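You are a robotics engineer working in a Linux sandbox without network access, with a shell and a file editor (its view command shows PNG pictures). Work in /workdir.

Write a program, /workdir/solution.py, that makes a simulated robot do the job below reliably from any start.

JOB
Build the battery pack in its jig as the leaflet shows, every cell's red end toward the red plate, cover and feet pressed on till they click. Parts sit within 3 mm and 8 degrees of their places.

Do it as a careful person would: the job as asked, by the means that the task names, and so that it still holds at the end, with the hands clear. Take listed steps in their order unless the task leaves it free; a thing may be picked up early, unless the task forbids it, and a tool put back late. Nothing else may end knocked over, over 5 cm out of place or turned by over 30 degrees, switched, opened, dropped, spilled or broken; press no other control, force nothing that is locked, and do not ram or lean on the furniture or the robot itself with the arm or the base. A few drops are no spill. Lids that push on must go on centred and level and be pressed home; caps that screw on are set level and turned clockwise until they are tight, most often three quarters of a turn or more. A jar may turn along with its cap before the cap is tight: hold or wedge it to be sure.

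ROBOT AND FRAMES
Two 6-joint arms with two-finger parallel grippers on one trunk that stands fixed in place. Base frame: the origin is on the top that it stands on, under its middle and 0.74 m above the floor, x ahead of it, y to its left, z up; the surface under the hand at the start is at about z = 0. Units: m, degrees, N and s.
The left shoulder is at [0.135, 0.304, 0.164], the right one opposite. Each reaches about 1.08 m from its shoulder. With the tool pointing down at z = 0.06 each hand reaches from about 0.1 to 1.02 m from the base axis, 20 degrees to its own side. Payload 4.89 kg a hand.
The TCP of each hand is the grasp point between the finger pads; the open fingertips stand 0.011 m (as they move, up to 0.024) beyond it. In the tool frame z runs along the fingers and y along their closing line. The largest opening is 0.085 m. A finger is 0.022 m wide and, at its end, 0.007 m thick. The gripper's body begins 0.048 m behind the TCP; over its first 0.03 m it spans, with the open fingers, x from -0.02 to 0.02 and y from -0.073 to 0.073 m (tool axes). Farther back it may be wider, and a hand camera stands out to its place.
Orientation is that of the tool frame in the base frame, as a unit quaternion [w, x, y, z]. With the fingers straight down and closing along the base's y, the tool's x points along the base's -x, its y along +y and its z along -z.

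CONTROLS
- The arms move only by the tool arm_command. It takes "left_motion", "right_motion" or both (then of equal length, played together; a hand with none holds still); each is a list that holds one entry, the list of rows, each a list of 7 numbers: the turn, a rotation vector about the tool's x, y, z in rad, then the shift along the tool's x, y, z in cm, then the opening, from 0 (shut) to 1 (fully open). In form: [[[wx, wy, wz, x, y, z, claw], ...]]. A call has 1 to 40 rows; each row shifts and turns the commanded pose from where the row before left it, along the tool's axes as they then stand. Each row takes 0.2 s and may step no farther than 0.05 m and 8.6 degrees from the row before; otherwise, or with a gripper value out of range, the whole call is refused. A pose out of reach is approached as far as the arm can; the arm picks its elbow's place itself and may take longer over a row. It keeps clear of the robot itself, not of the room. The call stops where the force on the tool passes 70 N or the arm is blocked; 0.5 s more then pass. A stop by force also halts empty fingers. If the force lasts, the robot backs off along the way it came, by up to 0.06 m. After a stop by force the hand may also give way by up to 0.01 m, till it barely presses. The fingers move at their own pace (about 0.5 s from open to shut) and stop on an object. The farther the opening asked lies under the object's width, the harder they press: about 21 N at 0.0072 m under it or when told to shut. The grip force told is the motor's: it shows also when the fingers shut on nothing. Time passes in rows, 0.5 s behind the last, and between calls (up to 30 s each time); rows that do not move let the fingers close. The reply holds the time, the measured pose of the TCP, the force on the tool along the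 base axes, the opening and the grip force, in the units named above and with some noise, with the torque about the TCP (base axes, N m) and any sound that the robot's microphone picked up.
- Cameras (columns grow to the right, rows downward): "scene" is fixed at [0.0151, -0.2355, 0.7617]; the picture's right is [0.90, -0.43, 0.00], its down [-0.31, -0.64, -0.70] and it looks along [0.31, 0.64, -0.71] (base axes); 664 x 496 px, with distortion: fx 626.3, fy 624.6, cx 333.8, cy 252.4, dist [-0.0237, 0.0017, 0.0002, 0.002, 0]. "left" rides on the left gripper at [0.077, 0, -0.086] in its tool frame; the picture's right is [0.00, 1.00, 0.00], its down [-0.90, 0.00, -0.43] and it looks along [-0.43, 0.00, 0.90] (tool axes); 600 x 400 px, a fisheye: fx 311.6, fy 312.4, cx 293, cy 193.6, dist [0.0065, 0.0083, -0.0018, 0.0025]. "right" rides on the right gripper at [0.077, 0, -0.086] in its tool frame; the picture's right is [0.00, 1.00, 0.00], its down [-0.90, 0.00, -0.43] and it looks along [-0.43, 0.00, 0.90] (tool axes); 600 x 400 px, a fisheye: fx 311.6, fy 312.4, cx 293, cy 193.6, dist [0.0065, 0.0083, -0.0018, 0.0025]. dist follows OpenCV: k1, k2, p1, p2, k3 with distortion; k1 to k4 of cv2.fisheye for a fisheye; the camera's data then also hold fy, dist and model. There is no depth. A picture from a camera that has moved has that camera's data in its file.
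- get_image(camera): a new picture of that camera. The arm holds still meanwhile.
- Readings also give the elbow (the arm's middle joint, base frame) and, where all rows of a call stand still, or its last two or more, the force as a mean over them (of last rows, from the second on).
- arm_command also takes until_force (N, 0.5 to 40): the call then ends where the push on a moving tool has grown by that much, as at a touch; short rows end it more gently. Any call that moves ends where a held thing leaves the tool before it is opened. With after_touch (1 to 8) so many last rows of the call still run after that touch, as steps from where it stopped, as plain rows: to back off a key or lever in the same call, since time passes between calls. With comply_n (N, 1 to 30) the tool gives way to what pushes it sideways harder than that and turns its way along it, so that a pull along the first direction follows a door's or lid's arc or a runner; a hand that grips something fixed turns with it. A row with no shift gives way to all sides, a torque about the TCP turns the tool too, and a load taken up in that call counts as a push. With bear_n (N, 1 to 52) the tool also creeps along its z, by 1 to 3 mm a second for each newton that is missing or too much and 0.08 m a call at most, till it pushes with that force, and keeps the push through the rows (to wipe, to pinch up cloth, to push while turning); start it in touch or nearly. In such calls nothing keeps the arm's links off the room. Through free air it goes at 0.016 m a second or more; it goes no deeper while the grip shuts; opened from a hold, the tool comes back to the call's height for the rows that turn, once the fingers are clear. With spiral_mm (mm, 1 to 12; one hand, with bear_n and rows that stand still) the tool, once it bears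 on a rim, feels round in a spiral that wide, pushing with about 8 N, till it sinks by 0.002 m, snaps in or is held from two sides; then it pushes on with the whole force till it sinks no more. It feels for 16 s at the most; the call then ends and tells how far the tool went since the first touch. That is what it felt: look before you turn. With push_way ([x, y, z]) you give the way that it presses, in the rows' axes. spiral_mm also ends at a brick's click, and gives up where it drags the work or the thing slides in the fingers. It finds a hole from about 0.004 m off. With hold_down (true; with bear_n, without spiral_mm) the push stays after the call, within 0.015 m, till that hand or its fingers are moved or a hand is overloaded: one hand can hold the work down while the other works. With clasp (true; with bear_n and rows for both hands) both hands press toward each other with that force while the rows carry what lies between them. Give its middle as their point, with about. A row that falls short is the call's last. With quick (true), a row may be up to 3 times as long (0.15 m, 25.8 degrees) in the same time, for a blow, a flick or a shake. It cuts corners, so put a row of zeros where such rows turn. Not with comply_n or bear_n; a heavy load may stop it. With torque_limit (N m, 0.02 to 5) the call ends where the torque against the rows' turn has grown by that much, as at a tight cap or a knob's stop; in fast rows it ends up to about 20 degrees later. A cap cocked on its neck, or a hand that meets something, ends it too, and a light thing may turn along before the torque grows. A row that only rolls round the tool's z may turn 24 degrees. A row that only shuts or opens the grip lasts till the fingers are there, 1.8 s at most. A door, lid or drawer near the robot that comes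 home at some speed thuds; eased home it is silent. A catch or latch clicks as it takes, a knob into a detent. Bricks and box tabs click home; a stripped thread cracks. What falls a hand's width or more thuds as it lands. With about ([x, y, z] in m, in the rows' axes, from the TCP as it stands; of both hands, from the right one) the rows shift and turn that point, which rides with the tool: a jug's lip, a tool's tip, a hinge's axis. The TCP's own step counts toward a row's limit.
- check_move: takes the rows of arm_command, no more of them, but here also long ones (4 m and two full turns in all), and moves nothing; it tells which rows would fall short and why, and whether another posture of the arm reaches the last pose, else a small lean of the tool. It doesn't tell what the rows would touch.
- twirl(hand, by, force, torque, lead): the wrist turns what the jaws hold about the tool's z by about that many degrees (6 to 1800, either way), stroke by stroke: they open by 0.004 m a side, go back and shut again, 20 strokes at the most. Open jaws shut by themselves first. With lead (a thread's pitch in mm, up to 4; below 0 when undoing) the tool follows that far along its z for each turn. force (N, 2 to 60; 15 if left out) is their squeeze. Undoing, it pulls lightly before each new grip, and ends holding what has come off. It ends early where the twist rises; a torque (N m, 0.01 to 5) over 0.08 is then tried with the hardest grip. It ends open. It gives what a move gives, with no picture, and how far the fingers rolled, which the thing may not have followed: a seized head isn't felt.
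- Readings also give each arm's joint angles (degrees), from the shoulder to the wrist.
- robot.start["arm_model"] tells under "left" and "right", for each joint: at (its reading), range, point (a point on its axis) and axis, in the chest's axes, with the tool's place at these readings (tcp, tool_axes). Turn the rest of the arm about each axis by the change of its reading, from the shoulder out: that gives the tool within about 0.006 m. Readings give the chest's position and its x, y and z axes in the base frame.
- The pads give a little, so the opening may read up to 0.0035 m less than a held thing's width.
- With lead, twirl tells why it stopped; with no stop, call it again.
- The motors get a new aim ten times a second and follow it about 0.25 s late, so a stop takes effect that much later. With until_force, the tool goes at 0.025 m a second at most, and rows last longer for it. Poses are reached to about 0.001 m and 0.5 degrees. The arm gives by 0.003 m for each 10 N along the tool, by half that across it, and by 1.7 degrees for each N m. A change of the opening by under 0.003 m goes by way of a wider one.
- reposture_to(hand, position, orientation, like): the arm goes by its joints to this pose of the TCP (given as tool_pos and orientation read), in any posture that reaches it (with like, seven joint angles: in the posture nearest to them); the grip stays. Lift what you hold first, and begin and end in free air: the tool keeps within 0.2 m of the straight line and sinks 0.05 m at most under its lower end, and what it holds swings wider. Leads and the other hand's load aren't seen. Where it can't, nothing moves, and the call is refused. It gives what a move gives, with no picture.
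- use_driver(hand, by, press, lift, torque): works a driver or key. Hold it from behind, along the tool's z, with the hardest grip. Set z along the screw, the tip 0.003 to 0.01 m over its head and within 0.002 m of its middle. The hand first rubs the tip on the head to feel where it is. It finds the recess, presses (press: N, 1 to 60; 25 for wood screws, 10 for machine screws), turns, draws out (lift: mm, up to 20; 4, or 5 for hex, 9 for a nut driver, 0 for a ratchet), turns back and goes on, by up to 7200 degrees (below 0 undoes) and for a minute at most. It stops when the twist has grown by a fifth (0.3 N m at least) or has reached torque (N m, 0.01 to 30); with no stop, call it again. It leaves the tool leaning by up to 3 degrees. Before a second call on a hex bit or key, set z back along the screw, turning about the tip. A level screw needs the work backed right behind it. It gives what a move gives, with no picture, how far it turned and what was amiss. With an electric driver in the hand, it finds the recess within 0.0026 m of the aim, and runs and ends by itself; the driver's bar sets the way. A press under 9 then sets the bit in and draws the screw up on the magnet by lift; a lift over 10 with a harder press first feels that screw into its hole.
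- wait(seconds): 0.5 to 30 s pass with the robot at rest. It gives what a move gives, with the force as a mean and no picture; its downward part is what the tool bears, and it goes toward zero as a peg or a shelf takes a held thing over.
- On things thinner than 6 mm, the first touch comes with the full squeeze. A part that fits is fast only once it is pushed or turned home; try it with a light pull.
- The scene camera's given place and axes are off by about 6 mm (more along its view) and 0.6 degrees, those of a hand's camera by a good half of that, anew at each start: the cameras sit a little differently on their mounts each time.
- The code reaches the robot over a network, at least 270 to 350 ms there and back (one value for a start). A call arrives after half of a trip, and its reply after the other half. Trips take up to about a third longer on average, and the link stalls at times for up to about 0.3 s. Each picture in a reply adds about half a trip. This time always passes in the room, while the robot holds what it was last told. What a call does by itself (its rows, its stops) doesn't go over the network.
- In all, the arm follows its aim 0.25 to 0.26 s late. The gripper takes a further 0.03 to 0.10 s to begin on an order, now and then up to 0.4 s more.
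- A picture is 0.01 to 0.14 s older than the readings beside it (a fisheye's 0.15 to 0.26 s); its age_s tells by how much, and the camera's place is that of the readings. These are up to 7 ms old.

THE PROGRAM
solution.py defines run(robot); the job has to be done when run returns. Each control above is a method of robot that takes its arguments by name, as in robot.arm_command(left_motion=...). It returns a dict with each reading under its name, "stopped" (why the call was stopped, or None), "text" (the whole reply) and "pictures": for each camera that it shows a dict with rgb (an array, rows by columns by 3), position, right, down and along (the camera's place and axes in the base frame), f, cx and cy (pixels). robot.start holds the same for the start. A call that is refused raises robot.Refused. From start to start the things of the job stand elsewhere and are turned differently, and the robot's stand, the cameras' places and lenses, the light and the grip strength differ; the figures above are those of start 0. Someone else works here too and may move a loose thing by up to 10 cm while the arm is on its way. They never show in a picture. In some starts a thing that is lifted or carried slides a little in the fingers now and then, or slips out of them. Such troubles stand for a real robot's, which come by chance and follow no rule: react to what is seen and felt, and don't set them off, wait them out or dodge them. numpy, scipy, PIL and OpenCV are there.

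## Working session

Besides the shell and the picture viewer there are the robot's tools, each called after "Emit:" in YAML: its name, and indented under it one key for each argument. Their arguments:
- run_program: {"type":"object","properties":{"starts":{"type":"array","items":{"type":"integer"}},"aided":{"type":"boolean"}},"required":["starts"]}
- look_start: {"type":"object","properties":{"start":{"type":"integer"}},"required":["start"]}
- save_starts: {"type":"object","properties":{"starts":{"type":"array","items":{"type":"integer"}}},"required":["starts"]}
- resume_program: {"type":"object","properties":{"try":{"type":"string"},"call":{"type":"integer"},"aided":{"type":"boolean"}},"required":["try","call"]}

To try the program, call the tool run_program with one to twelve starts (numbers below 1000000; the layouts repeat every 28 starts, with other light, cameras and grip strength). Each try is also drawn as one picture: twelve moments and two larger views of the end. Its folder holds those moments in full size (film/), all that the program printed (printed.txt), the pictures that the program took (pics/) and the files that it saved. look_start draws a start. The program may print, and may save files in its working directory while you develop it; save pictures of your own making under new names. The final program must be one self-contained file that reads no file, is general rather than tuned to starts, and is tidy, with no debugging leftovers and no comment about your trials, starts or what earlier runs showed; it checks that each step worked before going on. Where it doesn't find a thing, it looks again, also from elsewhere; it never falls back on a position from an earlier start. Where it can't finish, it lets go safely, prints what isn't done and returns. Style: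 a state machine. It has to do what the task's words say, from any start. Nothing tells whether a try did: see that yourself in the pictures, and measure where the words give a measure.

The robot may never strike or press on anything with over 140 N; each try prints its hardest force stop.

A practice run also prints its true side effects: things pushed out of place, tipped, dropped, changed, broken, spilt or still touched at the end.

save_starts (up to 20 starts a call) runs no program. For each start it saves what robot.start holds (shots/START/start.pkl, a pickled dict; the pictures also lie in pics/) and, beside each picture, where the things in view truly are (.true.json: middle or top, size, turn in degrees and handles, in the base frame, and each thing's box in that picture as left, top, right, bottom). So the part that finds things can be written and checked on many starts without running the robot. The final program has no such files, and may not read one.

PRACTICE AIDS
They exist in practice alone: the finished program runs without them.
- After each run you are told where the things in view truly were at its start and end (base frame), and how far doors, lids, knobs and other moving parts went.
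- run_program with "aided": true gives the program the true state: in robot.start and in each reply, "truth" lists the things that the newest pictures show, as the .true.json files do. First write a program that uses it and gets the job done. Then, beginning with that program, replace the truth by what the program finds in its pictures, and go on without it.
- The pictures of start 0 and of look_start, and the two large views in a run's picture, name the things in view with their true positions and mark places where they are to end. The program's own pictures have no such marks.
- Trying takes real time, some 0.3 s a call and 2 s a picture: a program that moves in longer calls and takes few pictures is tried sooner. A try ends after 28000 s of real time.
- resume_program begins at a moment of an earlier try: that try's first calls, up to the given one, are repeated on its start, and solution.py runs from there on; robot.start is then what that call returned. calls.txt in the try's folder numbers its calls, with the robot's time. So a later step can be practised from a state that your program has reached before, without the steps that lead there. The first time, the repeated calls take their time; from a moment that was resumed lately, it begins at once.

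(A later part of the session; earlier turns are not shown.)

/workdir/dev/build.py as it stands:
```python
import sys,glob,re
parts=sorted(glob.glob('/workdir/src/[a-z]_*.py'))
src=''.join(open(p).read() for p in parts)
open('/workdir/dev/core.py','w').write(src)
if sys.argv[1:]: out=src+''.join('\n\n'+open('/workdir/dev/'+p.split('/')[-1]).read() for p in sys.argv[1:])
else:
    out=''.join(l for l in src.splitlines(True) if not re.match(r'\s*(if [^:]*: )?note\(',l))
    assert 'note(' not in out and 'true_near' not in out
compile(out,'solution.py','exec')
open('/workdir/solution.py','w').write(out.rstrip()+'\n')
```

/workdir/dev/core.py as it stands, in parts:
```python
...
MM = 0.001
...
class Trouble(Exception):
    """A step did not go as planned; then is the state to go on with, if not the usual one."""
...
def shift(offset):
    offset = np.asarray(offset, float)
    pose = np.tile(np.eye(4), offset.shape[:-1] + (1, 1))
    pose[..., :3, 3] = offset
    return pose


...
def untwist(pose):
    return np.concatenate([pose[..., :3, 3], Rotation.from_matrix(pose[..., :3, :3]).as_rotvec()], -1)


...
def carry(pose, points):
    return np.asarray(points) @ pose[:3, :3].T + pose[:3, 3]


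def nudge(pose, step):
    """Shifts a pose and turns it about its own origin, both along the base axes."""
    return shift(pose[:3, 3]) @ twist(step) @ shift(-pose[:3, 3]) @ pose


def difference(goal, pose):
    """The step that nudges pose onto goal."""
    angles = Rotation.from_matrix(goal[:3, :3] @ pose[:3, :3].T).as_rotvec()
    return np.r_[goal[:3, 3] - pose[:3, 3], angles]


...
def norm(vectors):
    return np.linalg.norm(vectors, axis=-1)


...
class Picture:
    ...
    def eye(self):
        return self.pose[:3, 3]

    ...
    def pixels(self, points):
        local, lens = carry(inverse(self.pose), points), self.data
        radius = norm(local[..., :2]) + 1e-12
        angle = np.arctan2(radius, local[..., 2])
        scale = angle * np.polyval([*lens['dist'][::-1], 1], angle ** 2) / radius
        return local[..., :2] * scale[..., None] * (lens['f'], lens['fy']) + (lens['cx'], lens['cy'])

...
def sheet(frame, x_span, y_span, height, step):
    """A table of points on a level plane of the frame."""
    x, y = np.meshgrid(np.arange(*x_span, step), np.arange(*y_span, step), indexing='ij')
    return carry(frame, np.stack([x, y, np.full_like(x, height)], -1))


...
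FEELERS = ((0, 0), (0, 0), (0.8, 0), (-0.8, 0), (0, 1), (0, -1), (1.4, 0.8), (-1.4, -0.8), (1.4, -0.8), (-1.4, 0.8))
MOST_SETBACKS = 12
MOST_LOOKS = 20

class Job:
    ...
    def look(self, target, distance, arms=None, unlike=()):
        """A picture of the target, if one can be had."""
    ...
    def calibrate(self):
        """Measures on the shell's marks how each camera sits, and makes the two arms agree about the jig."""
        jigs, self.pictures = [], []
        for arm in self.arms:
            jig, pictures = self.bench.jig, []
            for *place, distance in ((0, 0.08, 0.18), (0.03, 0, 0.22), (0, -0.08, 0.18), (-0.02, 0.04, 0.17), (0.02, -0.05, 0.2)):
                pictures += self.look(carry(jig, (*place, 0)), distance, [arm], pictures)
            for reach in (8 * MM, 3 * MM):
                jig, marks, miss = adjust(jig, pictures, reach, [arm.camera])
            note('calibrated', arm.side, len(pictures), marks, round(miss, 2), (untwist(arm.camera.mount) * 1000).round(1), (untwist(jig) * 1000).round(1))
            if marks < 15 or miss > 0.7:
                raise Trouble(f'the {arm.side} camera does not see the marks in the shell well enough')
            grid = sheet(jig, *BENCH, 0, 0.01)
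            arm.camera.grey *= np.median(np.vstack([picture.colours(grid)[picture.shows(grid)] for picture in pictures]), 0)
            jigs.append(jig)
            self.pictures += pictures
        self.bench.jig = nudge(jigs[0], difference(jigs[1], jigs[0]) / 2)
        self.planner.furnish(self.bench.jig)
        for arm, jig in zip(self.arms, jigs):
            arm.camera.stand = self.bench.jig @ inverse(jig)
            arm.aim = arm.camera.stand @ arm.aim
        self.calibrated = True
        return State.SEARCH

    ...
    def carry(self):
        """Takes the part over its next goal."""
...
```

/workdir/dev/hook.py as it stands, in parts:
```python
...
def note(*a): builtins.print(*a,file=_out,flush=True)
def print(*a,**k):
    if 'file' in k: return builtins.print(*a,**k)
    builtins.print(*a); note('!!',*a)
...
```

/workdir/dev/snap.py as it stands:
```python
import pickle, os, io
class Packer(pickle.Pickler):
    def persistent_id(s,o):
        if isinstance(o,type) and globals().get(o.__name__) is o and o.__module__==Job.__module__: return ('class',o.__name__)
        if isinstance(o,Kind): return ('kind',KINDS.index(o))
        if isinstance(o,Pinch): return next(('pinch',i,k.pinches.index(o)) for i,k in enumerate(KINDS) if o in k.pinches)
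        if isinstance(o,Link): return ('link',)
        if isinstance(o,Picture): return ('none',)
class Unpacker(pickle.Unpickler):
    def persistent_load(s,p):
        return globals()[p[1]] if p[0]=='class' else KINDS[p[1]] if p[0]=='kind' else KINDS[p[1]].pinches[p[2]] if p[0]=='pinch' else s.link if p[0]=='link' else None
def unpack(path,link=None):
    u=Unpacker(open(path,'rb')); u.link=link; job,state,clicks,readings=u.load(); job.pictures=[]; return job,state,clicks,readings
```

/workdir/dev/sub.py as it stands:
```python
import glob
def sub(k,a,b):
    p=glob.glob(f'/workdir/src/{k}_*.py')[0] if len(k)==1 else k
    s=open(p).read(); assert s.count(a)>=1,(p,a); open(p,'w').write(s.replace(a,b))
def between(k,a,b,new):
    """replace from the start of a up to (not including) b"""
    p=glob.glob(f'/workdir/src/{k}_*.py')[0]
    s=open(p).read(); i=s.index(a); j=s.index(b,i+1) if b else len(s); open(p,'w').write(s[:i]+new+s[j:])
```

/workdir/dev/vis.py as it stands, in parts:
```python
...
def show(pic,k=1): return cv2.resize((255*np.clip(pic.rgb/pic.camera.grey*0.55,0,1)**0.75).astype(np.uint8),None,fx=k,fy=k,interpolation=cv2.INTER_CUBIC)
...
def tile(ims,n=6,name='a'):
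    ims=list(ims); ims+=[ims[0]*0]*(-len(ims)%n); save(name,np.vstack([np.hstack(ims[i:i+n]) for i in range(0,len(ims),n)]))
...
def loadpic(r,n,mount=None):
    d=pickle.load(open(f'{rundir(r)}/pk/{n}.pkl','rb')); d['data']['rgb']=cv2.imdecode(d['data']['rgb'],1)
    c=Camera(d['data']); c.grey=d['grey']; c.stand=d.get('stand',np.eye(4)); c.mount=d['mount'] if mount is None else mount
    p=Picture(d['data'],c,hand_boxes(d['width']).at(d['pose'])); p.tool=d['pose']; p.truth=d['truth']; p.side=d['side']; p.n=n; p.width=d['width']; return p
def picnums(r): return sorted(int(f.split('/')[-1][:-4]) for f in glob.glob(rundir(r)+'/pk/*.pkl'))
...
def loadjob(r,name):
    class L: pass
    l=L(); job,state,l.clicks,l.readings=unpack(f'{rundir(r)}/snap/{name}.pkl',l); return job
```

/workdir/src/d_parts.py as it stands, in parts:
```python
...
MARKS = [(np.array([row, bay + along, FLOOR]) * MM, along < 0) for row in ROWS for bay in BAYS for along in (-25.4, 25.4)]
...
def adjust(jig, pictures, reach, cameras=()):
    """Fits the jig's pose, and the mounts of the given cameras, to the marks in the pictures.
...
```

```bash
cd /workdir/dev; cat > show.sh <<'E'
#!/bin/bash
grep -v "^   push\|^  w \|^  seated\|^calib\|^  feel\|blackness\|^$\|^Traceback\|^  File\|^    return\|~~~\|^Attrib\|DONE:" /workdir/runs/$1/out.txt | sed 's/np.float64//g' | cut -c1-${2:-180} | uniq | awk '/cand/{c++; if(c>2) next} !/cand/{c=0} {print}'
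E
echo == 24; bash show.sh 035_start24 190 | head -40; grep "^==" ../runs/035_start24/log.txt | head -40 | tr '\n' ';'; echo; echo == 8;  bash show.sh 035_start8 190 | grep -A28 "^fuse" | head -50
```

```text
== 24
searched 20 [('cell', 4), ('red plate', 1), ('yellow plate', 1), ('blue plate', 1), ('fuse', 1), ('black plate', 1), ('foot', 2)]
!! HARNESS gives up black plate
searched 7 []
black plate left pinch 0 cost 8.3 drop 8.0 ['Seat']
  hover [-0.3 -0.6 -2.5] 1.0 0.76 [('black co', [14, 5, 0], 0, 20.0), ('contact ', [14, 5, -8], 0, -70.0)]
!! GRASP: the left arm was stopped: stopped in row 7 (left hand): the held thing left the tool; the commanded pose is now the measured one
   cand black plate [(0.84, [247, 449, 14], 1.0, 1), (0.82, [247, 449, 14], 1.0, 1), (0.81, [246, 449, 13], 1.0, 1)]
searched 3 []
  FOUND [([0.247, 0.449, 0.014], 4, -156, [])]
black plate left pinch 0 cost 9.5 drop 8.0 ['Seat']
  hover [ 0.3 -0.1  7.4] 1.0 0.76 [('black co', [13, 4, -1], 0, 21.0), ('contact ', [12, 6, -9], 0, -70.0)]
DROP CARRY 11 14 [0.251 0.325 0.076]
!! CARRY: harness drop
   cand black plate [(0.4, [494, 248, 13], 1.0, 0), (0.4, [494, 248, 13], 1.0, 1), (0.4, [494, 248, 13], 1.0, 0)]
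   cand black plate [(0.4, [399, 170, 13], 1.0, 0), (0.4, [399, 170, 13], 1.0, 1), (0.4, [399, 170, 13], 1.0, 0)]
searched 10 []
  FOUND [([0.248, 0.45, 0.008], 24, -168, [])]
!! PLAN: no grip takes the black plate to its seat
  dislodge [13. -8.  5.] 0.003
   cand black plate [(0.59, [280, 230, 6], -0.4, 0), (0.4, [493, 420, 13], 1.0, 1), (0.4, [493, 420, 13], 1.0, 1)]
   cand black plate [(0.4, [481, 255, 13], 1.0, 0), (0.4, [481, 255, 13], 1.0, 0), (0.4, [481, 255, 13], 1.0, 0)]
searched 20 [('cell', 1), ('black plate', 1)]
!! HARNESS gives up black plate
   cand cell [(0.4, [309, 283, 54], 0.9, 1), (0.4, [300, 282, 54], 0.9, 1), (0.4, [305, 249, 54], 0.9, 1)]
   cand red plate [(0.4, [188, 123, 13], 1.0, 1), (0.4, [188, 123, 13], 1.0, 1), (0.4, [188, 123, 13], 1.0, 1)]
searched 20 [('cell', 6), ('cover', 1), ('red plate', 1), ('yellow plate', 1), ('blue plate', 1), ('board', 1), ('fuse', 1), ('black plate', 1), ('foot', 2)]
!! HARNESS gives up black plate
   cand cell [(0.4, [323, 269, 13], 1.0, 1), (0.4, [323, 269, 13], 1.0, 1), (0.4, [313, 267, 13], 1.0, 0)]
   cand cover [(0.4, [458, 221, 7], 1.0, 1), (0.4, [458, 221, 7], 1.0, 1), (0.4, [448, 200, 7], 1.0, 1)]
searched 20 [('cell', 6), ('cover', 1), ('red plate', 1), ('yellow plate', 1), ('board', 1), ('fuse', 1), ('black plate', 1), ('foot', 2)]
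!! HARNESS gives up black plate
   cand cell [(0.4, [320, 273, 13], 1.0, 1), (0.4, [320, 273, 13], 1.0, 1), (0.4, [310, 272, 13], 1.0, 0)]
   cand cover [(0.4, [510, 425, 7], 1.0, 1), (0.4, [510, 425, 7], 1.0, 1), (0.4, [527, 442, 7], 1.0, 1)]
searched 20 [('cell', 6), ('cover', 1), ('red plate', 1), ('yellow plate', 1), ('blue plate', 1), ('board', 1), ('black plate', 1), ('foot', 2)]
!! HARNESS gives up black plate
   cand cell [(0.85, [344, 76, 13], 1.0, 1), (0.83, [340, 115, 13], 1.0, 1), (0.82, [344, 76, 13], 1.0, 1)]
   cand cover [(0.4, [466, 172, 7], 1.0, 0), (0.4, [466, 172, 7], 1.0, 1), (0.4, [456, 150, 7], 1.0, 1)]
searched 20 [('black plate', 1)]
!! HARNESS gives up black plate
!! Not done: black plate, red plate, yellow plate, blue plate, board, fuse, back cell 1, back cell 2, back cell 3, front cell 1, front cell 2, front cell 3, cover, foot 1, foot 2.
== 0 FIND_JIG black plate cpu 0;== 0 CALIBRATE black plate cpu 3;== 35 SEARCH black plate cpu 4;== 89 PLAN black plate cpu 192;== 89 RECOVER black plate cpu 192;== 89 SEARCH black plate cpu 192;== 124 PLAN black plate cpu 198;== 124 APPROACH black plate cpu 198;== 130 GRASP black plate cpu 198;== 134 RECOVER black plate cpu 198;== 135 SEARCH black plate cpu 198;== 150 PLAN black plate cpu 205;== 150 APPROACH black plate cpu 205;== 156 GRASP black plate cpu 205;== 163 CARRY black plate cpu 205;== 168 RECOVER black plate cpu 205;== 169 SEARCH black plate cpu 205;== 219 PLAN black plate cpu 302;== 219 DISLODGE black plate cpu 303;== 227 RECOVER black plate cpu 306;== 228 SEARCH black plate cpu 306;== 313 PLAN black plate cpu 570;== 313 RECOVER black plate cpu 570;== 313 SEARCH black plate cpu 570;== 383 PLAN black plate cpu 2171;== 383 RECOVER black plate cpu 2171;== 383 SEARCH black plate cpu 2171;== 468 PLAN black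 plate cpu 3564;== 468 RECOVER black plate cpu 3564;== 468 SEARCH black plate cpu 3564;== 552 PLAN black plate cpu 4938;== 552 RECOVER black plate cpu 4938;== 552 SEARCH black plate cpu 4938;== 627 PLAN black plate cpu 5302;== 627 RECOVER black plate cpu 5302;== 627 SEARCH black plate cpu 5302;== 627 RECOVER black plate cpu 5302;== 627 SEARCH black plate cpu 5302;== 627 RECOVER black plate cpu 5302;== 627 SEARCH black plate cpu 5302;
== 8
fuse right pinch 0 cost 2.4 drop 5.5 ['Seat']
  hover [-0.2 -2.6 -5.5] 1.0 0.96 [('white th', [0, 0, 0], 0, -65.0)]
DROP GRASP 6 7 [0.319 0.458 0.078]
!! GRASP: harness drop
   cand fuse [(0.43, [258, 459, 6], -0.4, 1), (0.4, [209, 263, 13], 1.0, 0), (0.4, [209, 263, 13], 1.0, 1)]
   cand fuse [(0.45, [307, 483, 18], 1.0, 1), (0.44, [307, 483, 18], 1.0, 1), (0.43, [258, 459, 6], -0.4, 1)]
searched 20 [('fuse', 1)]
!! HARNESS gives up fuse
   cand fuse [(0.96, [260, 288, 23], 1.0, 0), (0.96, [260, 288, 23], 1.0, 0), (0.5, [450, 322, 35], 1.0, 1)]
   cand fuse [(0.89, [466, 298, 7], 1.0, 0), (0.85, [475, 334, 10], 0.9, 0), (0.85, [475, 334, 10], 0.9, 0)]
searched 20 [('fuse', 1)]
!! HARNESS gives up fuse
   cand fuse [(0.88, [261, 287, 23], 1.0, 0), (0.88, [261, 287, 23], 1.0, 0), (0.64, [465, 300, 9], 1.0, 0)]
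   cand fuse [(0.88, [261, 287, 23], 1.0, 0), (0.88, [261, 287, 23], 1.0, 0), (0.74, [467, 301, 6], 1.0, 0)]
searched 20 [('fuse', 1)]
!! HARNESS gives up fuse
   cand fuse [(0.41, [529, 66, 35], -0.0, 1), (0.4, [466, 284, 13], 1.0, 0), (0.4, [466, 284, 13], 1.0, 0)]
   cand fuse [(0.4, [466, 284, 13], 1.0, 0), (0.4, [466, 284, 13], 1.0, 0), (0.4, [466, 284, 13], 1.0, 0)]
searched 10 []
  FOUND [([0.31, 0.477, 0.021], 8, 118, [('white th', [-2, 4, -5], 90, -61.0)])]
fuse right pinch 0 cost 3.9 drop 7.0 ['Seat']
  hover [ -0.3  -0.1 -17.9] 1.0 0.85 [('white th', [-2, 4, -5], 90, -61.0)]
!! PRESS: the fuse stands proud
   cand fuse [(0.45, [240, 95, 5], -0.1, 0), (0.4, [460, 283, 13], 1.0, 0), (0.4, [460, 283, 13], 1.0, 0)]
   cand fuse [(0.74, [261, 287, 22], 1.0, 0), (0.74, [261, 287, 22], 1.0, 0), (0.45, [260, 147, 23], 1.0, 1)]
searched 20 [('fuse', 1)]
!! HARNESS gives up fuse
   cand fuse [(0.4, [466, 285, 13], 1.0, 0), (0.4, [466, 285, 13], 1.0, 0), (0.4, [466, 285, 13], 1.0, 0)]
   cand fuse [(0.93, [261, 292, 23], 1.0, 0), (0.92, [261, 292, 23], 1.0, 0), (0.4, [466, 285, 13], 1.0, 0)]
searched 20 [('fuse', 1)]
!! HARNESS gives up fuse
   cand fuse [(0.93, [260, 287, 24], 1.0, 0), (0.93, [260, 287, 24], 1.0, 0), (0.65, [465, 300, 9], 1.0, 0)]
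   cand fuse [(0.89, [260, 287, 24], 1.0, 0), (0.89, [260, 287, 24], 1.0, 0), (0.63, [383, 210, 13], 1.0, 1)]
searched 10 []
  FOUND [([0.394, 0.157, 0.005], 44, 180, [])]
fuse right pinch 2 cost 11.0 drop 1.0 ['Seat']
  hover [ -0.7   2.  -44.1] 1.0 0.75 []
!! GRASP: the fingers met something
!! HARNESS gives up fuse
!! Not done: fuse, back cell 1, back cell 2, back cell 3, front cell 1, front cell 2, front cell 3, cover, foot 1, foot 2.
```

```bash
cd /workdir/dev; echo == 12; bash show.sh 035_start12 170 | sed -n 5,50p; echo == 27;  bash show.sh 035_start27 170 | grep -A28 "^cover" | head -32; echo == 19; bash show.sh 035_start19 170 | grep -A6 DROP | tail -12;  echo == 2; bash show.sh 035_start2 170 | grep -A14 "^fuse" | head -30
```

```text
== 12
red plate left pinch 0 cost 6.9 drop 4.5 ['Seat']
  hover [  1.   -0.6 -25.6] 1.0 0.78 [('red cont', [-1, -1, 0], 0, -16.0)]
DROP CARRY 9 17 [0.302 0.413 0.08 ]
!! CARRY: harness drop
   cand red plate [(0.88, [295, 431, 8], 0.3, 1), (0.77, [289, 428, 5], 1.0, 0), (0.77, [289, 428, 5], 1.0, 0)]
searched 3 []
  FOUND [([0.295, 0.431, 0.008], 73, -162, [('red cont', [0, 0, -1], 78, 18.0)])]
red plate left pinch 0 cost 0.1 drop 0.0 ['NoneType']
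  hover [ 0.  -0.   3.1] 1.0 0.91 [('teal lit', [0, 0, 0], 0, 8.0)]
   cand cell [(0.89, [402, 564, 9], 1.0, 1), (0.89, [402, 564, 9], 1.0, 1), (0.89, [402, 564, 9], 1.0, 1)]
searched 3 []
  FOUND [([0.295, 0.431, 0.008], 73, -162, [('red cont', [-1, 0, -1], 80, 12.0)])]
red plate left pinch 4 cost 5.7 drop 0.0 ['NoneType']
  hover [ 0.5 -1.5 -2. ] 1.0 0.82 [('red cont', [-1, 1, -1], 80, 12.0)]
!! GRASP: the fingers met something
   cand red plate [(0.87, [294, 431, 8], 0.2, 1), (0.81, [288, 429, 4], 1.0, 0), (0.81, [288, 429, 3], 1.0, 0)]
searched 3 []
  FOUND [([0.294, 0.431, 0.008], 76, -161, [('red cont', [0, 1, -1], 80, 12.0)])]
red plate left pinch 4 cost 2.3 drop 0.0 ['NoneType']
  hover [ 0.   0.5 -0.2] 0.91 0.95 [('red cont', [0, 0, -1], 80, 12.0)]
!! GRASP: the fingers met something
   cand red plate [(0.88, [295, 431, 8], 0.2, 1), (0.85, [290, 430, 4], 1.0, 0), (0.83, [290, 430, 4], 1.0, 0)]
searched 3 []
  FOUND [([0.295, 0.431, 0.008], 76, -161, [('red cont', [-1, 1, -1], 80, 12.0)])]
red plate left pinch 4 cost 3.8 drop 0.0 ['NoneType']
  hover [ 0.1 -0.2  0. ] 1.0 0.95 [('red cont', [-1, 1, -1], 80, 12.0)]
!! GRASP: the fingers met something
   cand red plate [(0.88, [295, 431, 8], 0.2, 1), (0.82, [289, 430, 3], 1.0, 0), (0.82, [289, 430, 4], 1.0, 0)]
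searched 3 []
  FOUND [([0.295, 0.431, 0.008], 77, -161, [('red cont', [-1, 1, -1], 80, 12.0)])]
red plate left pinch 4 cost 6.4 drop 0.0 ['NoneType']
  hover [-0.1 -0.2  3.6] 1.0 0.93 [('red cont', [0, 1, -1], 80, 12.0)]
!! GRASP: the fingers met something
   cand red plate [(0.87, [295, 432, 7], 0.0, 1), (0.76, [287, 429, 4], 1.0, 0), (0.76, [287, 429, 4], 1.0, 0)]
searched 3 []
  FOUND [([0.295, 0.432, 0.007], 90, -161, [('red cont', [-1, 0, 0], 80, 12.0)])]
red plate left pinch 0 cost 0.2 drop 0.0 ['NoneType']
  hover [-0.2  0.9 -2.8] 1.0 0.92 [('teal lit', [0, 0, 0], 0, -172.0)]
   cand cell [(0.89, [424, 689, 9], 1.0, 1), (0.89, [424, 689, 9], 1.0, 1), (0.89, [424, 689, 9], 1.0, 1)]
searched 3 []
  FOUND [([0.295, 0.432, 0.007], 90, -161, [('red cont', [-1, 0, 0], 80, 12.0)])]
red plate left pinch 3 cost 0.4 drop 0.0 ['Hold', 'Seat']
  hover [-0.8 -0.4 17.6] 1.0 0.82 [('red cont', [0, 1, 0], 80, 12.0)]
!! GRASP: the left arm was stopped: stopped in row 7 (left hand): the held thing left the tool; the commanded pose is now the measured one
!! HARNESS gives up red plate
!! Not done: red plate, yellow plate, blue plate, board, fuse, back cell 1, back cell 2, back cell 3, front cell 1, front cell 2, front cell 3, cover, foot 1, foot 2.
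== 27
cover right pinch 0 cost 2.4 drop 0.0 ['Seat']
  hover [-0.1  0.7 -1.7] 1.0 0.86 [('pack cov', [-1, -1, 2], 0, -90.0)]
DROP CARRY 5 8 [0.24  0.219 0.068]
!! CARRY: harness drop
   cand cover [(0.41, [279, 225, 21], 0.9, 1), (0.41, [279, 225, 21], 0.9, 1), (0.4, [320, 420, 7], 1.0, 0)]
   cand cover [(0.41, [279, 225, 21], 0.9, 1), (0.41, [279, 225, 21], 0.9, 1), (0.22, [384, 216, 7], 1.0, 1)]
searched 8 []
  FOUND [([0.278, 0.225, 0.021], 31, 3, [('pack cov', [0, -1, 1], 30, -89.0)])]
!! PLAN: no grip takes the cover to its seat
  dislodge [-1. -8.  1.] 0.0022279281361589458
   cand cover [(0.83, [279, 222, 21], 0.9, 1), (0.8, [279, 222, 21], 0.9, 1), (0.61, [278, 223, 18], 0.9, 1)]
searched 3 []
  FOUND [([0.279, 0.222, 0.021], 28, 2, [('pack cov', [0, 0, 1], 28, -88.0)])]
cover right pinch 0 cost 0.9 drop 0.0 ['Seat']
  hover [0.6 0.1 0.3] 1.0 0.93 [('pack cov', [-1, 0, 1], 28, -88.0)]
!! GRASP: the fingers met something
   cand cover [(0.85, [279, 222, 21], 0.9, 1), (0.84, [279, 223, 20], 0.9, 1), (0.76, [279, 223, 18], 0.9, 1)]
searched 3 []
  FOUND [([0.279, 0.222, 0.021], 28, 2, [('pack cov', [0, 0, 1], 28, -88.0)])]
cover right pinch 0 cost 0.9 drop 0.0 ['Seat']
  hover [ 0.4 -0.2  0.3] 1.0 0.98 [('pack cov', [0, 0, 1], 28, -88.0)]
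!! GRASP: the fingers met something
   cand cover [(0.77, [279, 222, 21], 0.9, 1), (0.45, [280, 228, 5], 0.9, 0), (0.45, [280, 228, 5], 0.9, 0)]
searched 3 []
  FOUND [([0.279, 0.222, 0.021], 28, 1, [('pack cov', [0, 0, 1], 28, -88.0)])]
cover left pinch 0 cost 1.0 drop 0.0 ['Seat']
  hover [ 0.1  0.3 -2. ] 1.0 0.92 [('pack cov', [0, 0, 1], 28, -88.0)]
!! GRASP: the fingers met something
   cand cover [(0.89, [279, 222, 21], 0.9, 1), (0.89, [279, 222, 21], 0.9, 1), (0.89, [279, 222, 21], 0.9, 1)]
searched 3 []
  FOUND [([0.279, 0.222, 0.021], 28, 1, [('pack cov', [0, 0, 1], 28, -88.0)])]
cover left pinch 0 cost 1.0 drop 0.0 ['Seat']
== 19
searched 3 []
  FOUND [([0.224, 0.286, 0.026], 18, 85, [('teal lit', [1, 0, 1], 161, -92.0)])]
front cell 1 right pinch 3 cost 16.6 drop 10.0 ['Seat']
  hover [ 0.1  0.4 -9.8] 1.0 0.82 [('teal lit', [0, 0, 1], 161, -92.0)]
--
DROP CARRY 11 14 [0.226 0.147 0.074]
!! CARRY: harness drop
   cand cell [(0.6, [246, 147, 21], 1.0, 0), (0.56, [225, 222, 24], 1.0, 0), (0.49, [246, 222, 25], 1.0, 0)]
   cand cell [(0.82, [225, 293, 18], 1.0, 0), (0.54, [246, 294, 23], 1.0, 0), (0.49, [225, 222, 24], 1.0, 0)]
searched 20 [('cell', 1)]
!! HARNESS gives up front cell 3
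   cand cell [(0.72, [225, 293, 19], 1.0, 0), (0.7, [226, 221, 20], 1.0, 0), (0.64, [248, 222, 20], 1.0, 0)]
== 2
fuse right pinch 0 cost 1.4 drop 4.5 ['Seat']
  hover [-0.7 -0.   0.2] 1.0 0.99 [('white th', [-1, 0, 0], 0, -101.0)]
DROP CARRY 8 13 [0.298 0.216 0.088]
!! CARRY: harness drop
   cand fuse [(0.7, [313, 252, 10], 0.7, 1), (0.57, [312, 251, 10], -0.7, 1), (0.51, [240, 94, 5], -0.3, 0)]
   cand fuse [(0.46, [241, 94, 6], -0.3, 0), (0.4, [262, 300, 13], 1.0, 0), (0.4, [262, 300, 13], 1.0, 0)]
searched 20 [('fuse', 1)]
!! HARNESS gives up fuse
   cand fuse [(0.65, [461, 266, 13], -0.1, 0), (0.51, [460, 261, 23], -0.2, 1), (0.51, [463, 147, 10], 0.9, 0)]
   cand fuse [(0.65, [461, 266, 13], -0.1, 0), (0.51, [460, 261, 23], -0.2, 1), (0.5, [392, 60, 2], -0.0, 1)]
searched 9 []
  FOUND [([0.313, 0.253, 0.009], 0, 165, [('white th', [-1, -3, 2], 46, -5.0)])]
fuse right pinch 0 cost 0.2 drop 0.0 ['NoneType']
  hover [ 0.3  0.2 -1.5] 1.0 0.95 [('teal lit', [0, 1, 0], 0, -3.0)]
   cand cell [(0.89, [148, 230, 9], 1.0, 1), (0.89, [148, 230, 9], 1.0, 1), (0.89, [148, 230, 9], 1.0, 1)]
searched 3 []
  FOUND [([0.313, 0.253, 0.009], 0, 165, [('white th', [0, 0, -1], 79, -5.0)])]
fuse right pinch 2 cost 9.5 drop 1.0 ['Seat']
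  hover [0.5 2.  4.8] 1.0 0.53 [('white th', [0, -2, -1], 79, -5.0)]
!! GRASP: the fuse is not between the fingers
   cand fuse [(0.93, [313, 253, 6], 0.2, 1), (0.93, [313, 253, 6], 0.2, 1), (0.4, [247, 103, 13], 1.0, 0)]
searched 3 []
  FOUND [([0.313, 0.253, 0.006], 79, 86, [('white th', [0, 0, 2], 79, -5.0)])]
fuse left pinch 3 cost 10.4 drop 4.0 ['NoneType']
  hover [ 0.3 -1.  -3.9] 1.0 0.93 [('white th', [0, 1, 2], 79, -5.0)]
   cand fuse [(0.68, [460, 268, 13], 0.0, 0), (0.64, [460, 268, 12], 0.3, 0), (0.54, [457, 265, 13], 0.0, 0)]
   cand fuse [(0.86, [260, 289, 24], 1.0, 0), (0.85, [260, 289, 24], 1.0, 0), (0.79, [457, 264, 13], 0.0, 0)]
searched 8 []
  FOUND [([0.45, 0.42, 0.009], 0, -123, [('white th', [0, -1, 0], 0, -30.0)])]
fuse left pinch 0 cost 7.7 drop 7.0 ['Seat']
```

```bash
cd /workdir/dev; grep -h calibrated ../runs/035_start24/out.txt; echo; grep -h calibrated ../runs/03[2-5]*/out.txt | cut -c1-150; head -40 ../runs/035_start24/log.txt | cut -c1-170; cat > q1.py <<'E'
from vis import *
r='35_24'
P=[loadpic(r,n) for n in picnums(r) if n<=35]
job=loadjob(r,'0_CALIBRATE'); J=job.bench.jig; print(untwist(J))
ims=[]
for p in P:
    im=show(p)
    for m,plus in MARKS: cv2.circle(im,tuple(np.int32(p.pixels(carry(J,m)))),2,(0,255,0) if plus else (255,255,0),-1)
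    cv2.putText(im,f'{p.n} {p.side}',(2,14),0,0.5,(255,255,0)); ims.append(cv2.resize(im,None,fx=0.75,fy=0.75,interpolation=cv2.INTER_AREA))
tile(ims,4)
E
python3 q1.py
```

```text
calibrated left 5 49 0.1 [ 2.5 -3.5 -1.1  3.1 11.7  8.1] [240.2 220.5   0.    0.    0.   -1.3]
calibrated right 5 20 0.05 [  -9.4   -3.     4.4   -2.4   33.3 -149.2] [248.4 209.4   0.    0.    0.  149.4]

calibrated left 5 51 0.08 [ 2.7 -2.3 -6.2  2.2  3.  -3.8] [239.7 419.7   0.    0.    0.   -0.1]
calibrated right 5 43 0.1 [ 0.2  0.7 -6.8  2.2  0.6  2.9] [240.1 420.3   0.    0.    0.   -1.3]
calibrated left 5 48 0.11 [ 0.1 -0.9 -5.2  0.2  2.3  3.9] [239.9 220.2   0.    0.    0.   -1.2]
calibrated right 5 41 0.09 [ 0.1  0.2 -0.6 -9.9 -2.8  5. ] [239.8 219.7   0.    0.    0.    1.2]
calibrated left 5 46 0.08 [-0.9  2.4  0.5 -5.9  0.   0.3] [239.9 419.9   0.    0.    0.    0.3]
calibrated right 5 38 0.13 [-1.4  4.1 -1.1  0.7 10.9  4.6] [239.8 419.    0.    0.    0.   -1.4]
calibrated left 5 51 0.06 [ 1.4 -1.6  2.3 -2.7  4.  -0.9] [240.1 219.8   0.    0.    0.    0.1]
calibrated right 5 41 0.12 [-0.2  3.3  1.5 -8.2 -3.5 -2.1] [239.3 220.    0.    0.    0.    1. ]
calibrated left 5 48 0.11 [-0.8  0.7  5.6 -2.5  1.9  0.6] [239.9 219.9   0.    0.    0.    1.3]
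calibrated right 5 43 0.08 [ 2.3  0.1  7.1 -5.3 12.4 -0.5] [239.5 219.5   0.    0.    0.    2.9]
calibrated left 5 48 0.12 [ 1.8 -1.6 -0.   4.8  4.5  2.6] [239.5 219.9   0.    0.    0.   -0.9]
calibrated right 5 41 0.07 [ 1.7 -0.6  1.  -3.3  4.4  0.8] [239.7 220.7   0.    0.    0.    0.1]
calibrated left 5 49 0.05 [-0.1  0.8  8.  -7.3 -0.4  2.8] [240.3 220.    0.    0.    0.   -2.3]
calibrated right 5 43 0.12 [ 3.4  2.6 -0.7  2.  -2.9 -6.7] [239.8 219.9   0.    0.    0.   -0.5]
calibrated left 5 49 0.05 [ 7.1  0.6 -3.1  2.7  2.1 -1.5] [239.8 419.8   0.    0.    0.    0.9]
calibrated right 5 42 0.12 [ 0.5 -0.4  6.2  6.5 -1.2  4.2] [240.6 419.3   0.    0.    0.   -4.7]
calibrated left 5 45 0.07 [-2.5  0.3 -7.5 -0.2  0.5  0.6] [240.  220.    0.    0.    0.   -0.1]
calibrated right 5 42 0.12 [-1.7  3.9  3.3 -1.4 -0.8 -1.8] [240.6 219.8   0.    0.    0.    1.5]
calibrated left 5 48 0.09 [ 1.   0.5 -3.2  0.8  3.2  0.4] [239.9 219.9   0.    0.    0.    0.2]
calibrated right 5 41 0.13 [ 1.1  0.6 -3.9 -5.1 -4.4 -4. ] [239.5 220.3   0.    0.    0.   -0.5]
calibrated left 5 50 0.09 [ 5.2 -1.   1.5 -6.9 -3.8  3.7] [240.3 219.9   0.    0.    0.   -1. ]
calibrated right 5 42 0.09 [ 0.4  2.5 -2.6 -1.3 -1.6  0.1] [240.4 220.5   0.    0.    0.    0.5]
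calibrated left 5 44 0.1 [ 5.7  1.  -9.9 -2.2  1.7 -1.9] [239.7 220.    0.    0.    0.    1.2]
calibrated right 5 41 0.09 [ 2.3 -0.5 -0.4 -8.   3.4 -1.2] [239.4 219.4   0.    0.    0.    1.2]
calibrated left 5 53 0.11 [-2.  -2.4 -0.3  3.1  0.   0. ] [239.9 419.9   0.    0.    0.    0.5]
calibrated right 5 43 0.13 [-3.9 -1.6  2.5 -0.3  4.5  0.5] [240.6 420.2   0.    0.    0.   -4.3]
calibrated left 5 47 0.08 [ -2.9  -1.  -11.7  -4.5   2.9  -3.4] [240.4 420.1   0.    0.    0.    0. ]
calibrated right 5 41 0.1 [-3.1  1.5 -4.2 -5.1  4.9 -0.9] [241.1 419.9   0.    0.    0.   -0.2]
calibrated left 5 49 0.09 [ 1.6  0.5 -4.9 -8.  -1.4 -9.3] [240.1 219.9   0.    0.    0.    1.5]
calibrated right 5 43 0.12 [-0.8 -0.   0.2 -2.3  2.9  1.1] [240.2 219.2   0.    0.    0.    0.7]
calibrated left 5 45 0.12 [ 1.7  2.2 -5.9  3.2  3.7  1.7] [239.6 220.    0.    0.    0.   -0.5]
calibrated right 5 44 0.16 [-0.4 -1.5 -5.9 -4.6  0.1 -1.9] [240.4 220.1   0.    0.    0.    1.1]
calibrated left 5 49 0.1 [ 2.5 -3.5 -1.1  3.1 11.7  8.1] [240.2 220.5   0.    0.    0.   -1.3]
calibrated right 5 20 0.05 [  -9.4   -3.     4.4   -2.4   33.3 -149.2] [248.4 209.4   0.    0.    0.  149.4]
calibrated left 5 47 0.1 [ 0.2 -2.4 -6.2 -6.1  0.1  0.4] [240.  220.    0.    0.    0.    0.3]
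calibrated right 5 42 0.16 [ 2.5  1.8  4.2  0.3 -1.3  0.3] [240.1 219.4   0.    0.    0.   -0.1]
calibrated left 5 44 0.12 [-1.3 -2.2  6.4  3.3 -0.2  0.4] [240.1 220.    0.    0.    0.   -1. ]
calibrated right 5 42 0.12 [-0.1 -0.7 -1.2 -7.5 -0.3 -4.4] [240.  220.5   0.    0.    0.    0.7]
calibrated left 5 54 0.1 [ 5.1 -2.6  2.1  1.  -2.3 -1.5] [240.  220.1   0.    0.    0.    0.1]
calibrated right 5 41 0.14 [ -0.5   0.3  -4.6 -11.1  -9.4  -2.6] [239.5 220.    0.    0.    0.    0.9]
== 0 FIND_JIG black plate cpu 0
== 0 CALIBRATE black plate cpu 3
1 check_move {'right_motion': 10} every row is in reach
2 arm_command {'right_motion': 12} t 5.8 pos [0.3929, -0.2568, 0.3077] F [0.0, 0.5, 0.3] w 0.0854 0.0 None []
3 check_move {'left_motion': 9} every row is in reach
4 arm_command {'left_motion': 11} t 9.1 pos [0.2807, 0.2699, 0.0805] F [0.4, 0.3, 1.0] w 0.0852 0.1 None []
5 get_image {'camera': 'left'} 
6 check_move {'left_motion': 11} every row is in reach
7 arm_command {'left_motion': 13} t 13.5 pos [0.2593, 0.1513, 0.1075] F [-0.6, -0.7, -0.2] w 0.0852 0.0 None []
8 get_image {'camera': 'left'} 
9 check_move {'left_motion': 10} every row is in reach
10 arm_command {'left_motion': 12} t 17.6 pos [0.2044, 0.1145, 0.0762] F [-0.7, 0.6, -0.1] w 0.0852 0.0 None []
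11 get_image {'camera': 'left'} 
12 check_move {'left_motion': 30} every row is in reach
13 arm_command {'left_motion': 32} t 25.7 pos [0.2551, 0.2815, 0.0689] F [-0.8, -0.9, -0.6] w 0.0852 0.0 None []
14 get_image {'camera': 'left'} 
15 check_move {'left_motion': 10} every row is in reach
16 arm_command {'left_motion': 12} t 29.8 pos [0.2852, 0.2167, 0.0896] F [0.7, -0.7, -0.5] w 0.0852 0.1 None []
17 get_image {'camera': 'left'} 
18 check_move {'left_motion': 17} every row is in reach
19 arm_command {'left_motion': 19} t 35.8 pos [0.1796, 0.1959, 0.6532] F [-0.4, 0.8, 0.0] w 0.0852 0.1 None []
20 check_move {'right_motion': 22} every row is in reach
21 arm_command {'right_motion': 24} t 41.8 pos [0.2853, 0.2922, 0.0793] F [-0.8, 0.4, -0.4] w 0.0854 0.0 None []
22 get_image {'camera': 'right'} 
23 check_move {'right_motion': 11} every row is in reach
24 arm_command {'right_motion': 13} t 46.1 pos [0.2858, 0.2482, 0.1194] F [0.8, 0.3, 0.6] w 0.0854 0.1 None []
25 get_image {'camera': 'right'} 
26 check_move {'right_motion': 11} every row is in reach
27 arm_command {'right_motion': 13} t 50.4 pos [0.2009, 0.1371, 0.0776] F [0.3, -1.0, -0.3] w 0.0854 0.0 None []
28 get_image {'camera': 'right'} 
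29 check_move {'right_motion': 10} every row is in reach
30 arm_command {'right_motion': 12} t 54.5 pos [0.1955, 0.2216, 0.0693] F [0.5, -0.8, -0.1] w 0.0854 0.1 None []
31 get_image {'camera': 'right'} 
32 check_move {'right_motion': 40} every row is in reach
33 arm_command {'right_motion': 40} t 64.2 pos [0.3157, 0.1389, 0.0873] F [0.3, -0.4, 0.2] w 0.0854 0.0 None []
34 arm_command {'right_motion': 3} t 65.7 pos [0.3175, 0.137, 0.0891] F [-0.3, -0.1, -0.4] w 0.0854 0.1 None []
35 get_image {'camera': 'right'} 
== 35 SEARCH black plate cpu 4
36 check_move {'right_motion': 12} every row is in reach
37 arm_command {'right_motion': 14} t 70.4 pos [0.4864, 0.4108, 0.1546] F [1.3, 0.2, 0.1] w 0.0854 0.0 None []
[0.24538317 0.21191615 0.         0.         0.         0.0017379 ]
```

View /workdir/view/a.png

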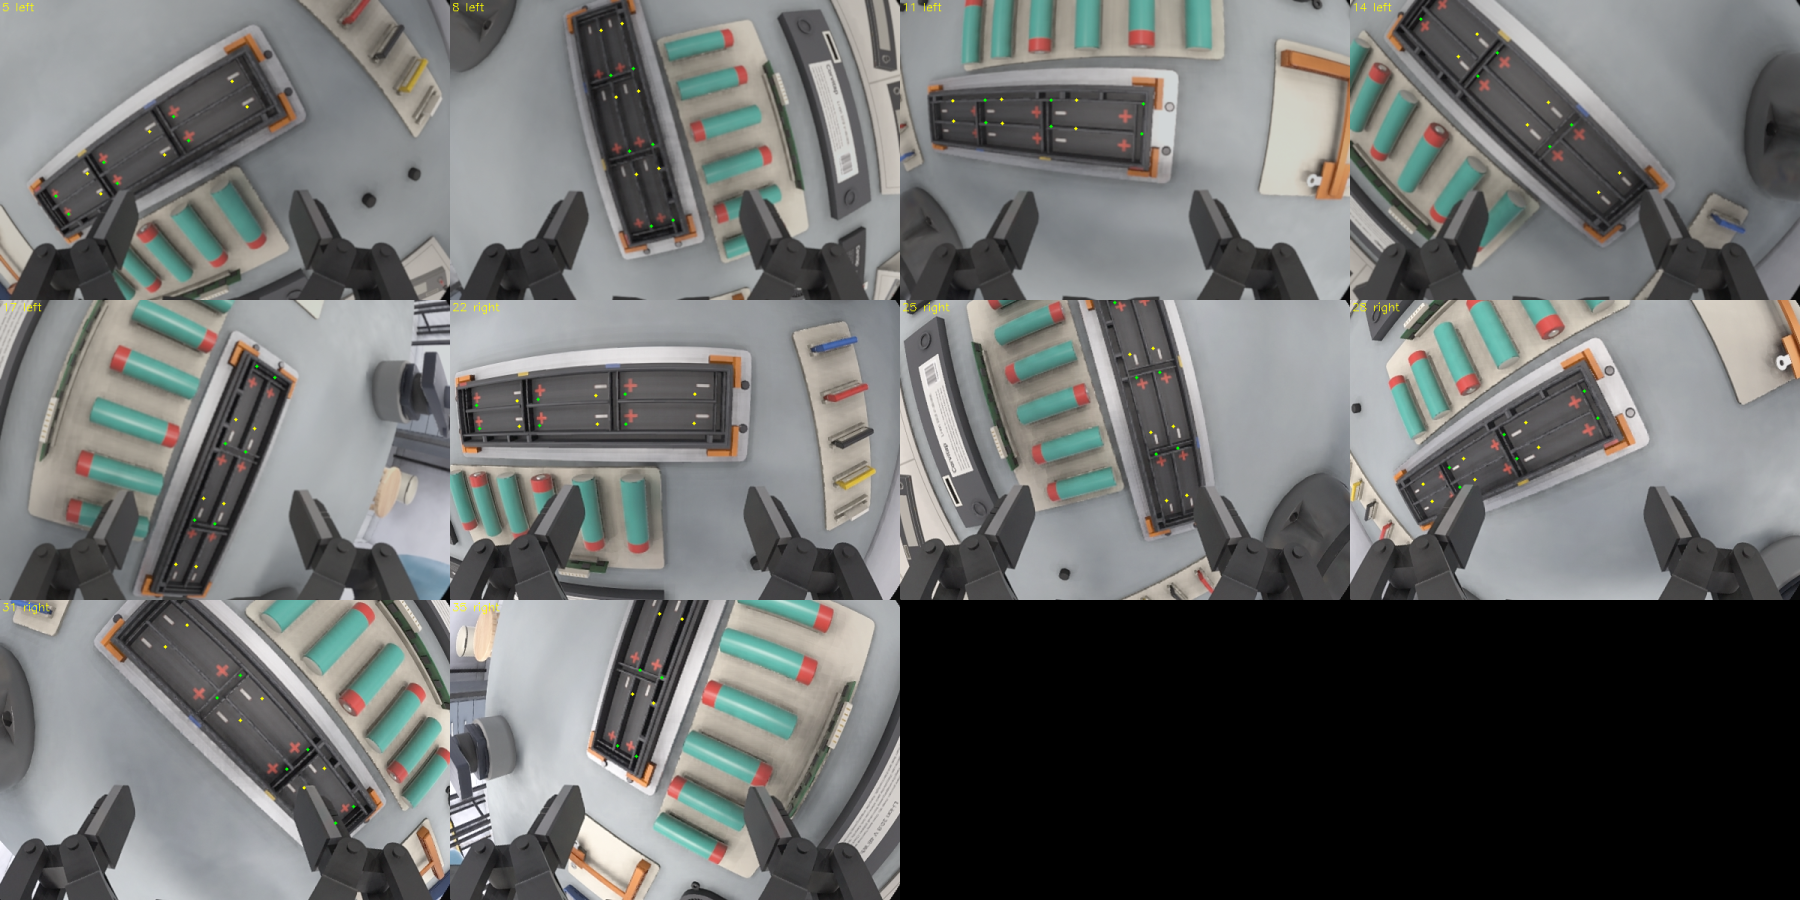

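```bash
cd /workdir/dev; cat > e.py <<'E'
from sub import *
between('g',"        jigs, self.pictures = [], []","            grid = sheet(jig",'''        jig, jigs, self.pictures = self.bench.jig, [], []
        for arm in self.arms:
            arm.camera.mount, pictures = np.eye(4), []
            for x, y, distance in CALIBRATION_VIEWS:
                pictures += self.look(carry(jig, (x, y, 0)), distance, [arm], pictures)
            for reach, cameras in ((10, []), (10, []), (8, [arm.camera]), (3, [arm.camera])):
                jig, marks, miss = adjust(jig, pictures, reach * MM, cameras)
            note('calibrated', arm.side, len(pictures), marks, round(miss, 2), (untwist(arm.camera.mount) * 1000).round(1), (untwist(jig) * 1000).round(1))
            if marks < 25 or miss > 0.7 or norm(untwist(arm.camera.mount)[3:]) > np.radians(2.5):
                raise Trouble(f'the {arm.side} camera does not see the marks in the shell well enough')
''')
sub('g',"MOST_SETBACKS = 12\n","""# The points of the jig, and the distances, from which each camera is calibrated.
CALIBRATION_VIEWS = ((0, 0.08, 0.18), (0.03, 0, 0.22), (0, -0.08, 0.18), (-0.02, 0.04, 0.17), (0.02, -0.05, 0.2))
MOST_SETBACKS = 12
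""")
sub('g',"""        self.bench.jig = nudge(jigs[0], difference(jigs[1], jigs[0]) / 2)
""","""        discord = difference(jigs[1], jigs[0])
        if norm(discord[:3]) > 5 * MM or norm(discord[3:]) > np.radians(1.5):
            raise Trouble('the two cameras disagree about the jig')
        self.bench.jig = nudge(jigs[0], discord / 2)
""")
E
python3 e.py; python3 build.py snap.py hook.py; cat > q3.py <<'E'
from vis import *
import os
rng=np.random.default_rng(0)
for d in sorted(glob.glob('/workdir/runs/03[45]*')):
    r=os.path.basename(d).replace('_start','_')
    m=marks(r,'SEARCH')[0][0]; J0=loadjob(r,'0_CALIBRATE').bench.jig
    T=shift([0.24,0.22 if J0[1,3]<0.3 else 0.42,0]); out=[]
    for trial in range(3):
        a=rng.uniform(0,6.28); jig=J0 if trial==0 else nudge(T,[0.011*np.cos(a),0.011*np.sin(a),0,0,0,rng.normal()*0.02])
        for side in ('left','right'):
            P=[p for p in (loadpic(r,n,np.eye(4)) for n in picnums(r) if n<=m) if p.side==side]
            for p in P: p.camera=P[0].camera
            for reach,c in ((10,[]),(10,[]),(8,[P[0].camera]),(3,[P[0].camera])): jig,k,miss=adjust(jig,P,reach*MM,c)
            out.append((k,round(float(norm(difference(jig,T)[:3])*1000),1)))
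    print(r,(difference(J0,T)*1000)[[0,1,5]].round(1),out,flush=True)
E
python3 q3.py
```

```text
034_57 [-4.4 -2.5  2.8] [(48, 0.1), (43, 0.7), (48, 0.1), (43, 0.7), (12, 10.3), (9, 10.3)]
034_60 [ 1.8 -4.1  0.8] [(47, 0.5), (41, 0.7), (47, 0.5), (41, 0.7), (47, 0.5), (41, 0.7)]
034_65 [-5.4 -2.5  3.1] [(49, 0.3), (43, 0.2), (11, 7.1), (14, 7.4), (11, 7.1), (14, 7.4)]
034_68 [-0.2 -7.7  1.5] [(49, 0.3), (42, 0.9), (49, 0.3), (42, 0.9), (47, 0.3), (42, 0.9)]
034_69 [ 2.3  4.5 -0.7] [(45, 0.0), (42, 0.6), (45, 0.0), (42, 0.6), (45, 0.0), (42, 0.6)]
034_74 [ 0.3 -1.1  0.4] [(48, 0.2), (41, 0.6), (11, 7.1), (10, 6.6), (48, 0.2), (41, 0.6)]
034_77 [-0.6 -4.8  4.2] [(50, 0.3), (42, 0.7), (50, 0.3), (42, 0.7), (50, 0.3), (42, 0.7)]
034_81 [ 1.6 -3.2 -2. ] [(44, 0.3), (41, 0.8), (44, 0.3), (41, 0.8), (17, 11.9), (8, 13.1)]
035_12 [ 2.8  1.  -0.5] [(53, 0.1), (43, 0.6), (53, 0.1), (43, 0.6), (53, 0.1), (43, 0.6)]
035_16 [-0.4  6.3  5.2] [(47, 0.4), (41, 1.1), (47, 0.4), (41, 1.1), (47, 0.4), (41, 1.1)]
035_19 [-2.8  1.5 -7.3] [(49, 0.1), (43, 0.8), (49, 0.1), (43, 0.8), (11, 7.2), (11, 7.2)]
035_2 [ 1.4 -1.3 -0.8] [(45, 0.4), (44, 0.4), (45, 0.4), (44, 0.4), (45, 0.4), (44, 0.4)]
035_24 [ 5.4 -8.1  1.7] [(49, 0.5), (39, 0.2), (49, 0.5), (39, 0.2), (17, 11.0), (8, 8.2)]
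035_27 [1.7 2.2 0.6] [(47, 0.1), (42, 0.6), (47, 0.1), (42, 0.6), (47, 0.1), (42, 0.6)]
035_5 [ 1.1 -0.4  0.1] [(44, 0.1), (42, 0.5), (44, 0.1), (42, 0.5), (9, 9.7), (42, 0.5)]
035_8 [ 1.7 -5.4  0.2] [(54, 0.1), (41, 0.4), (54, 0.1), (41, 0.4), (54, 0.1), (41, 0.4)]
```

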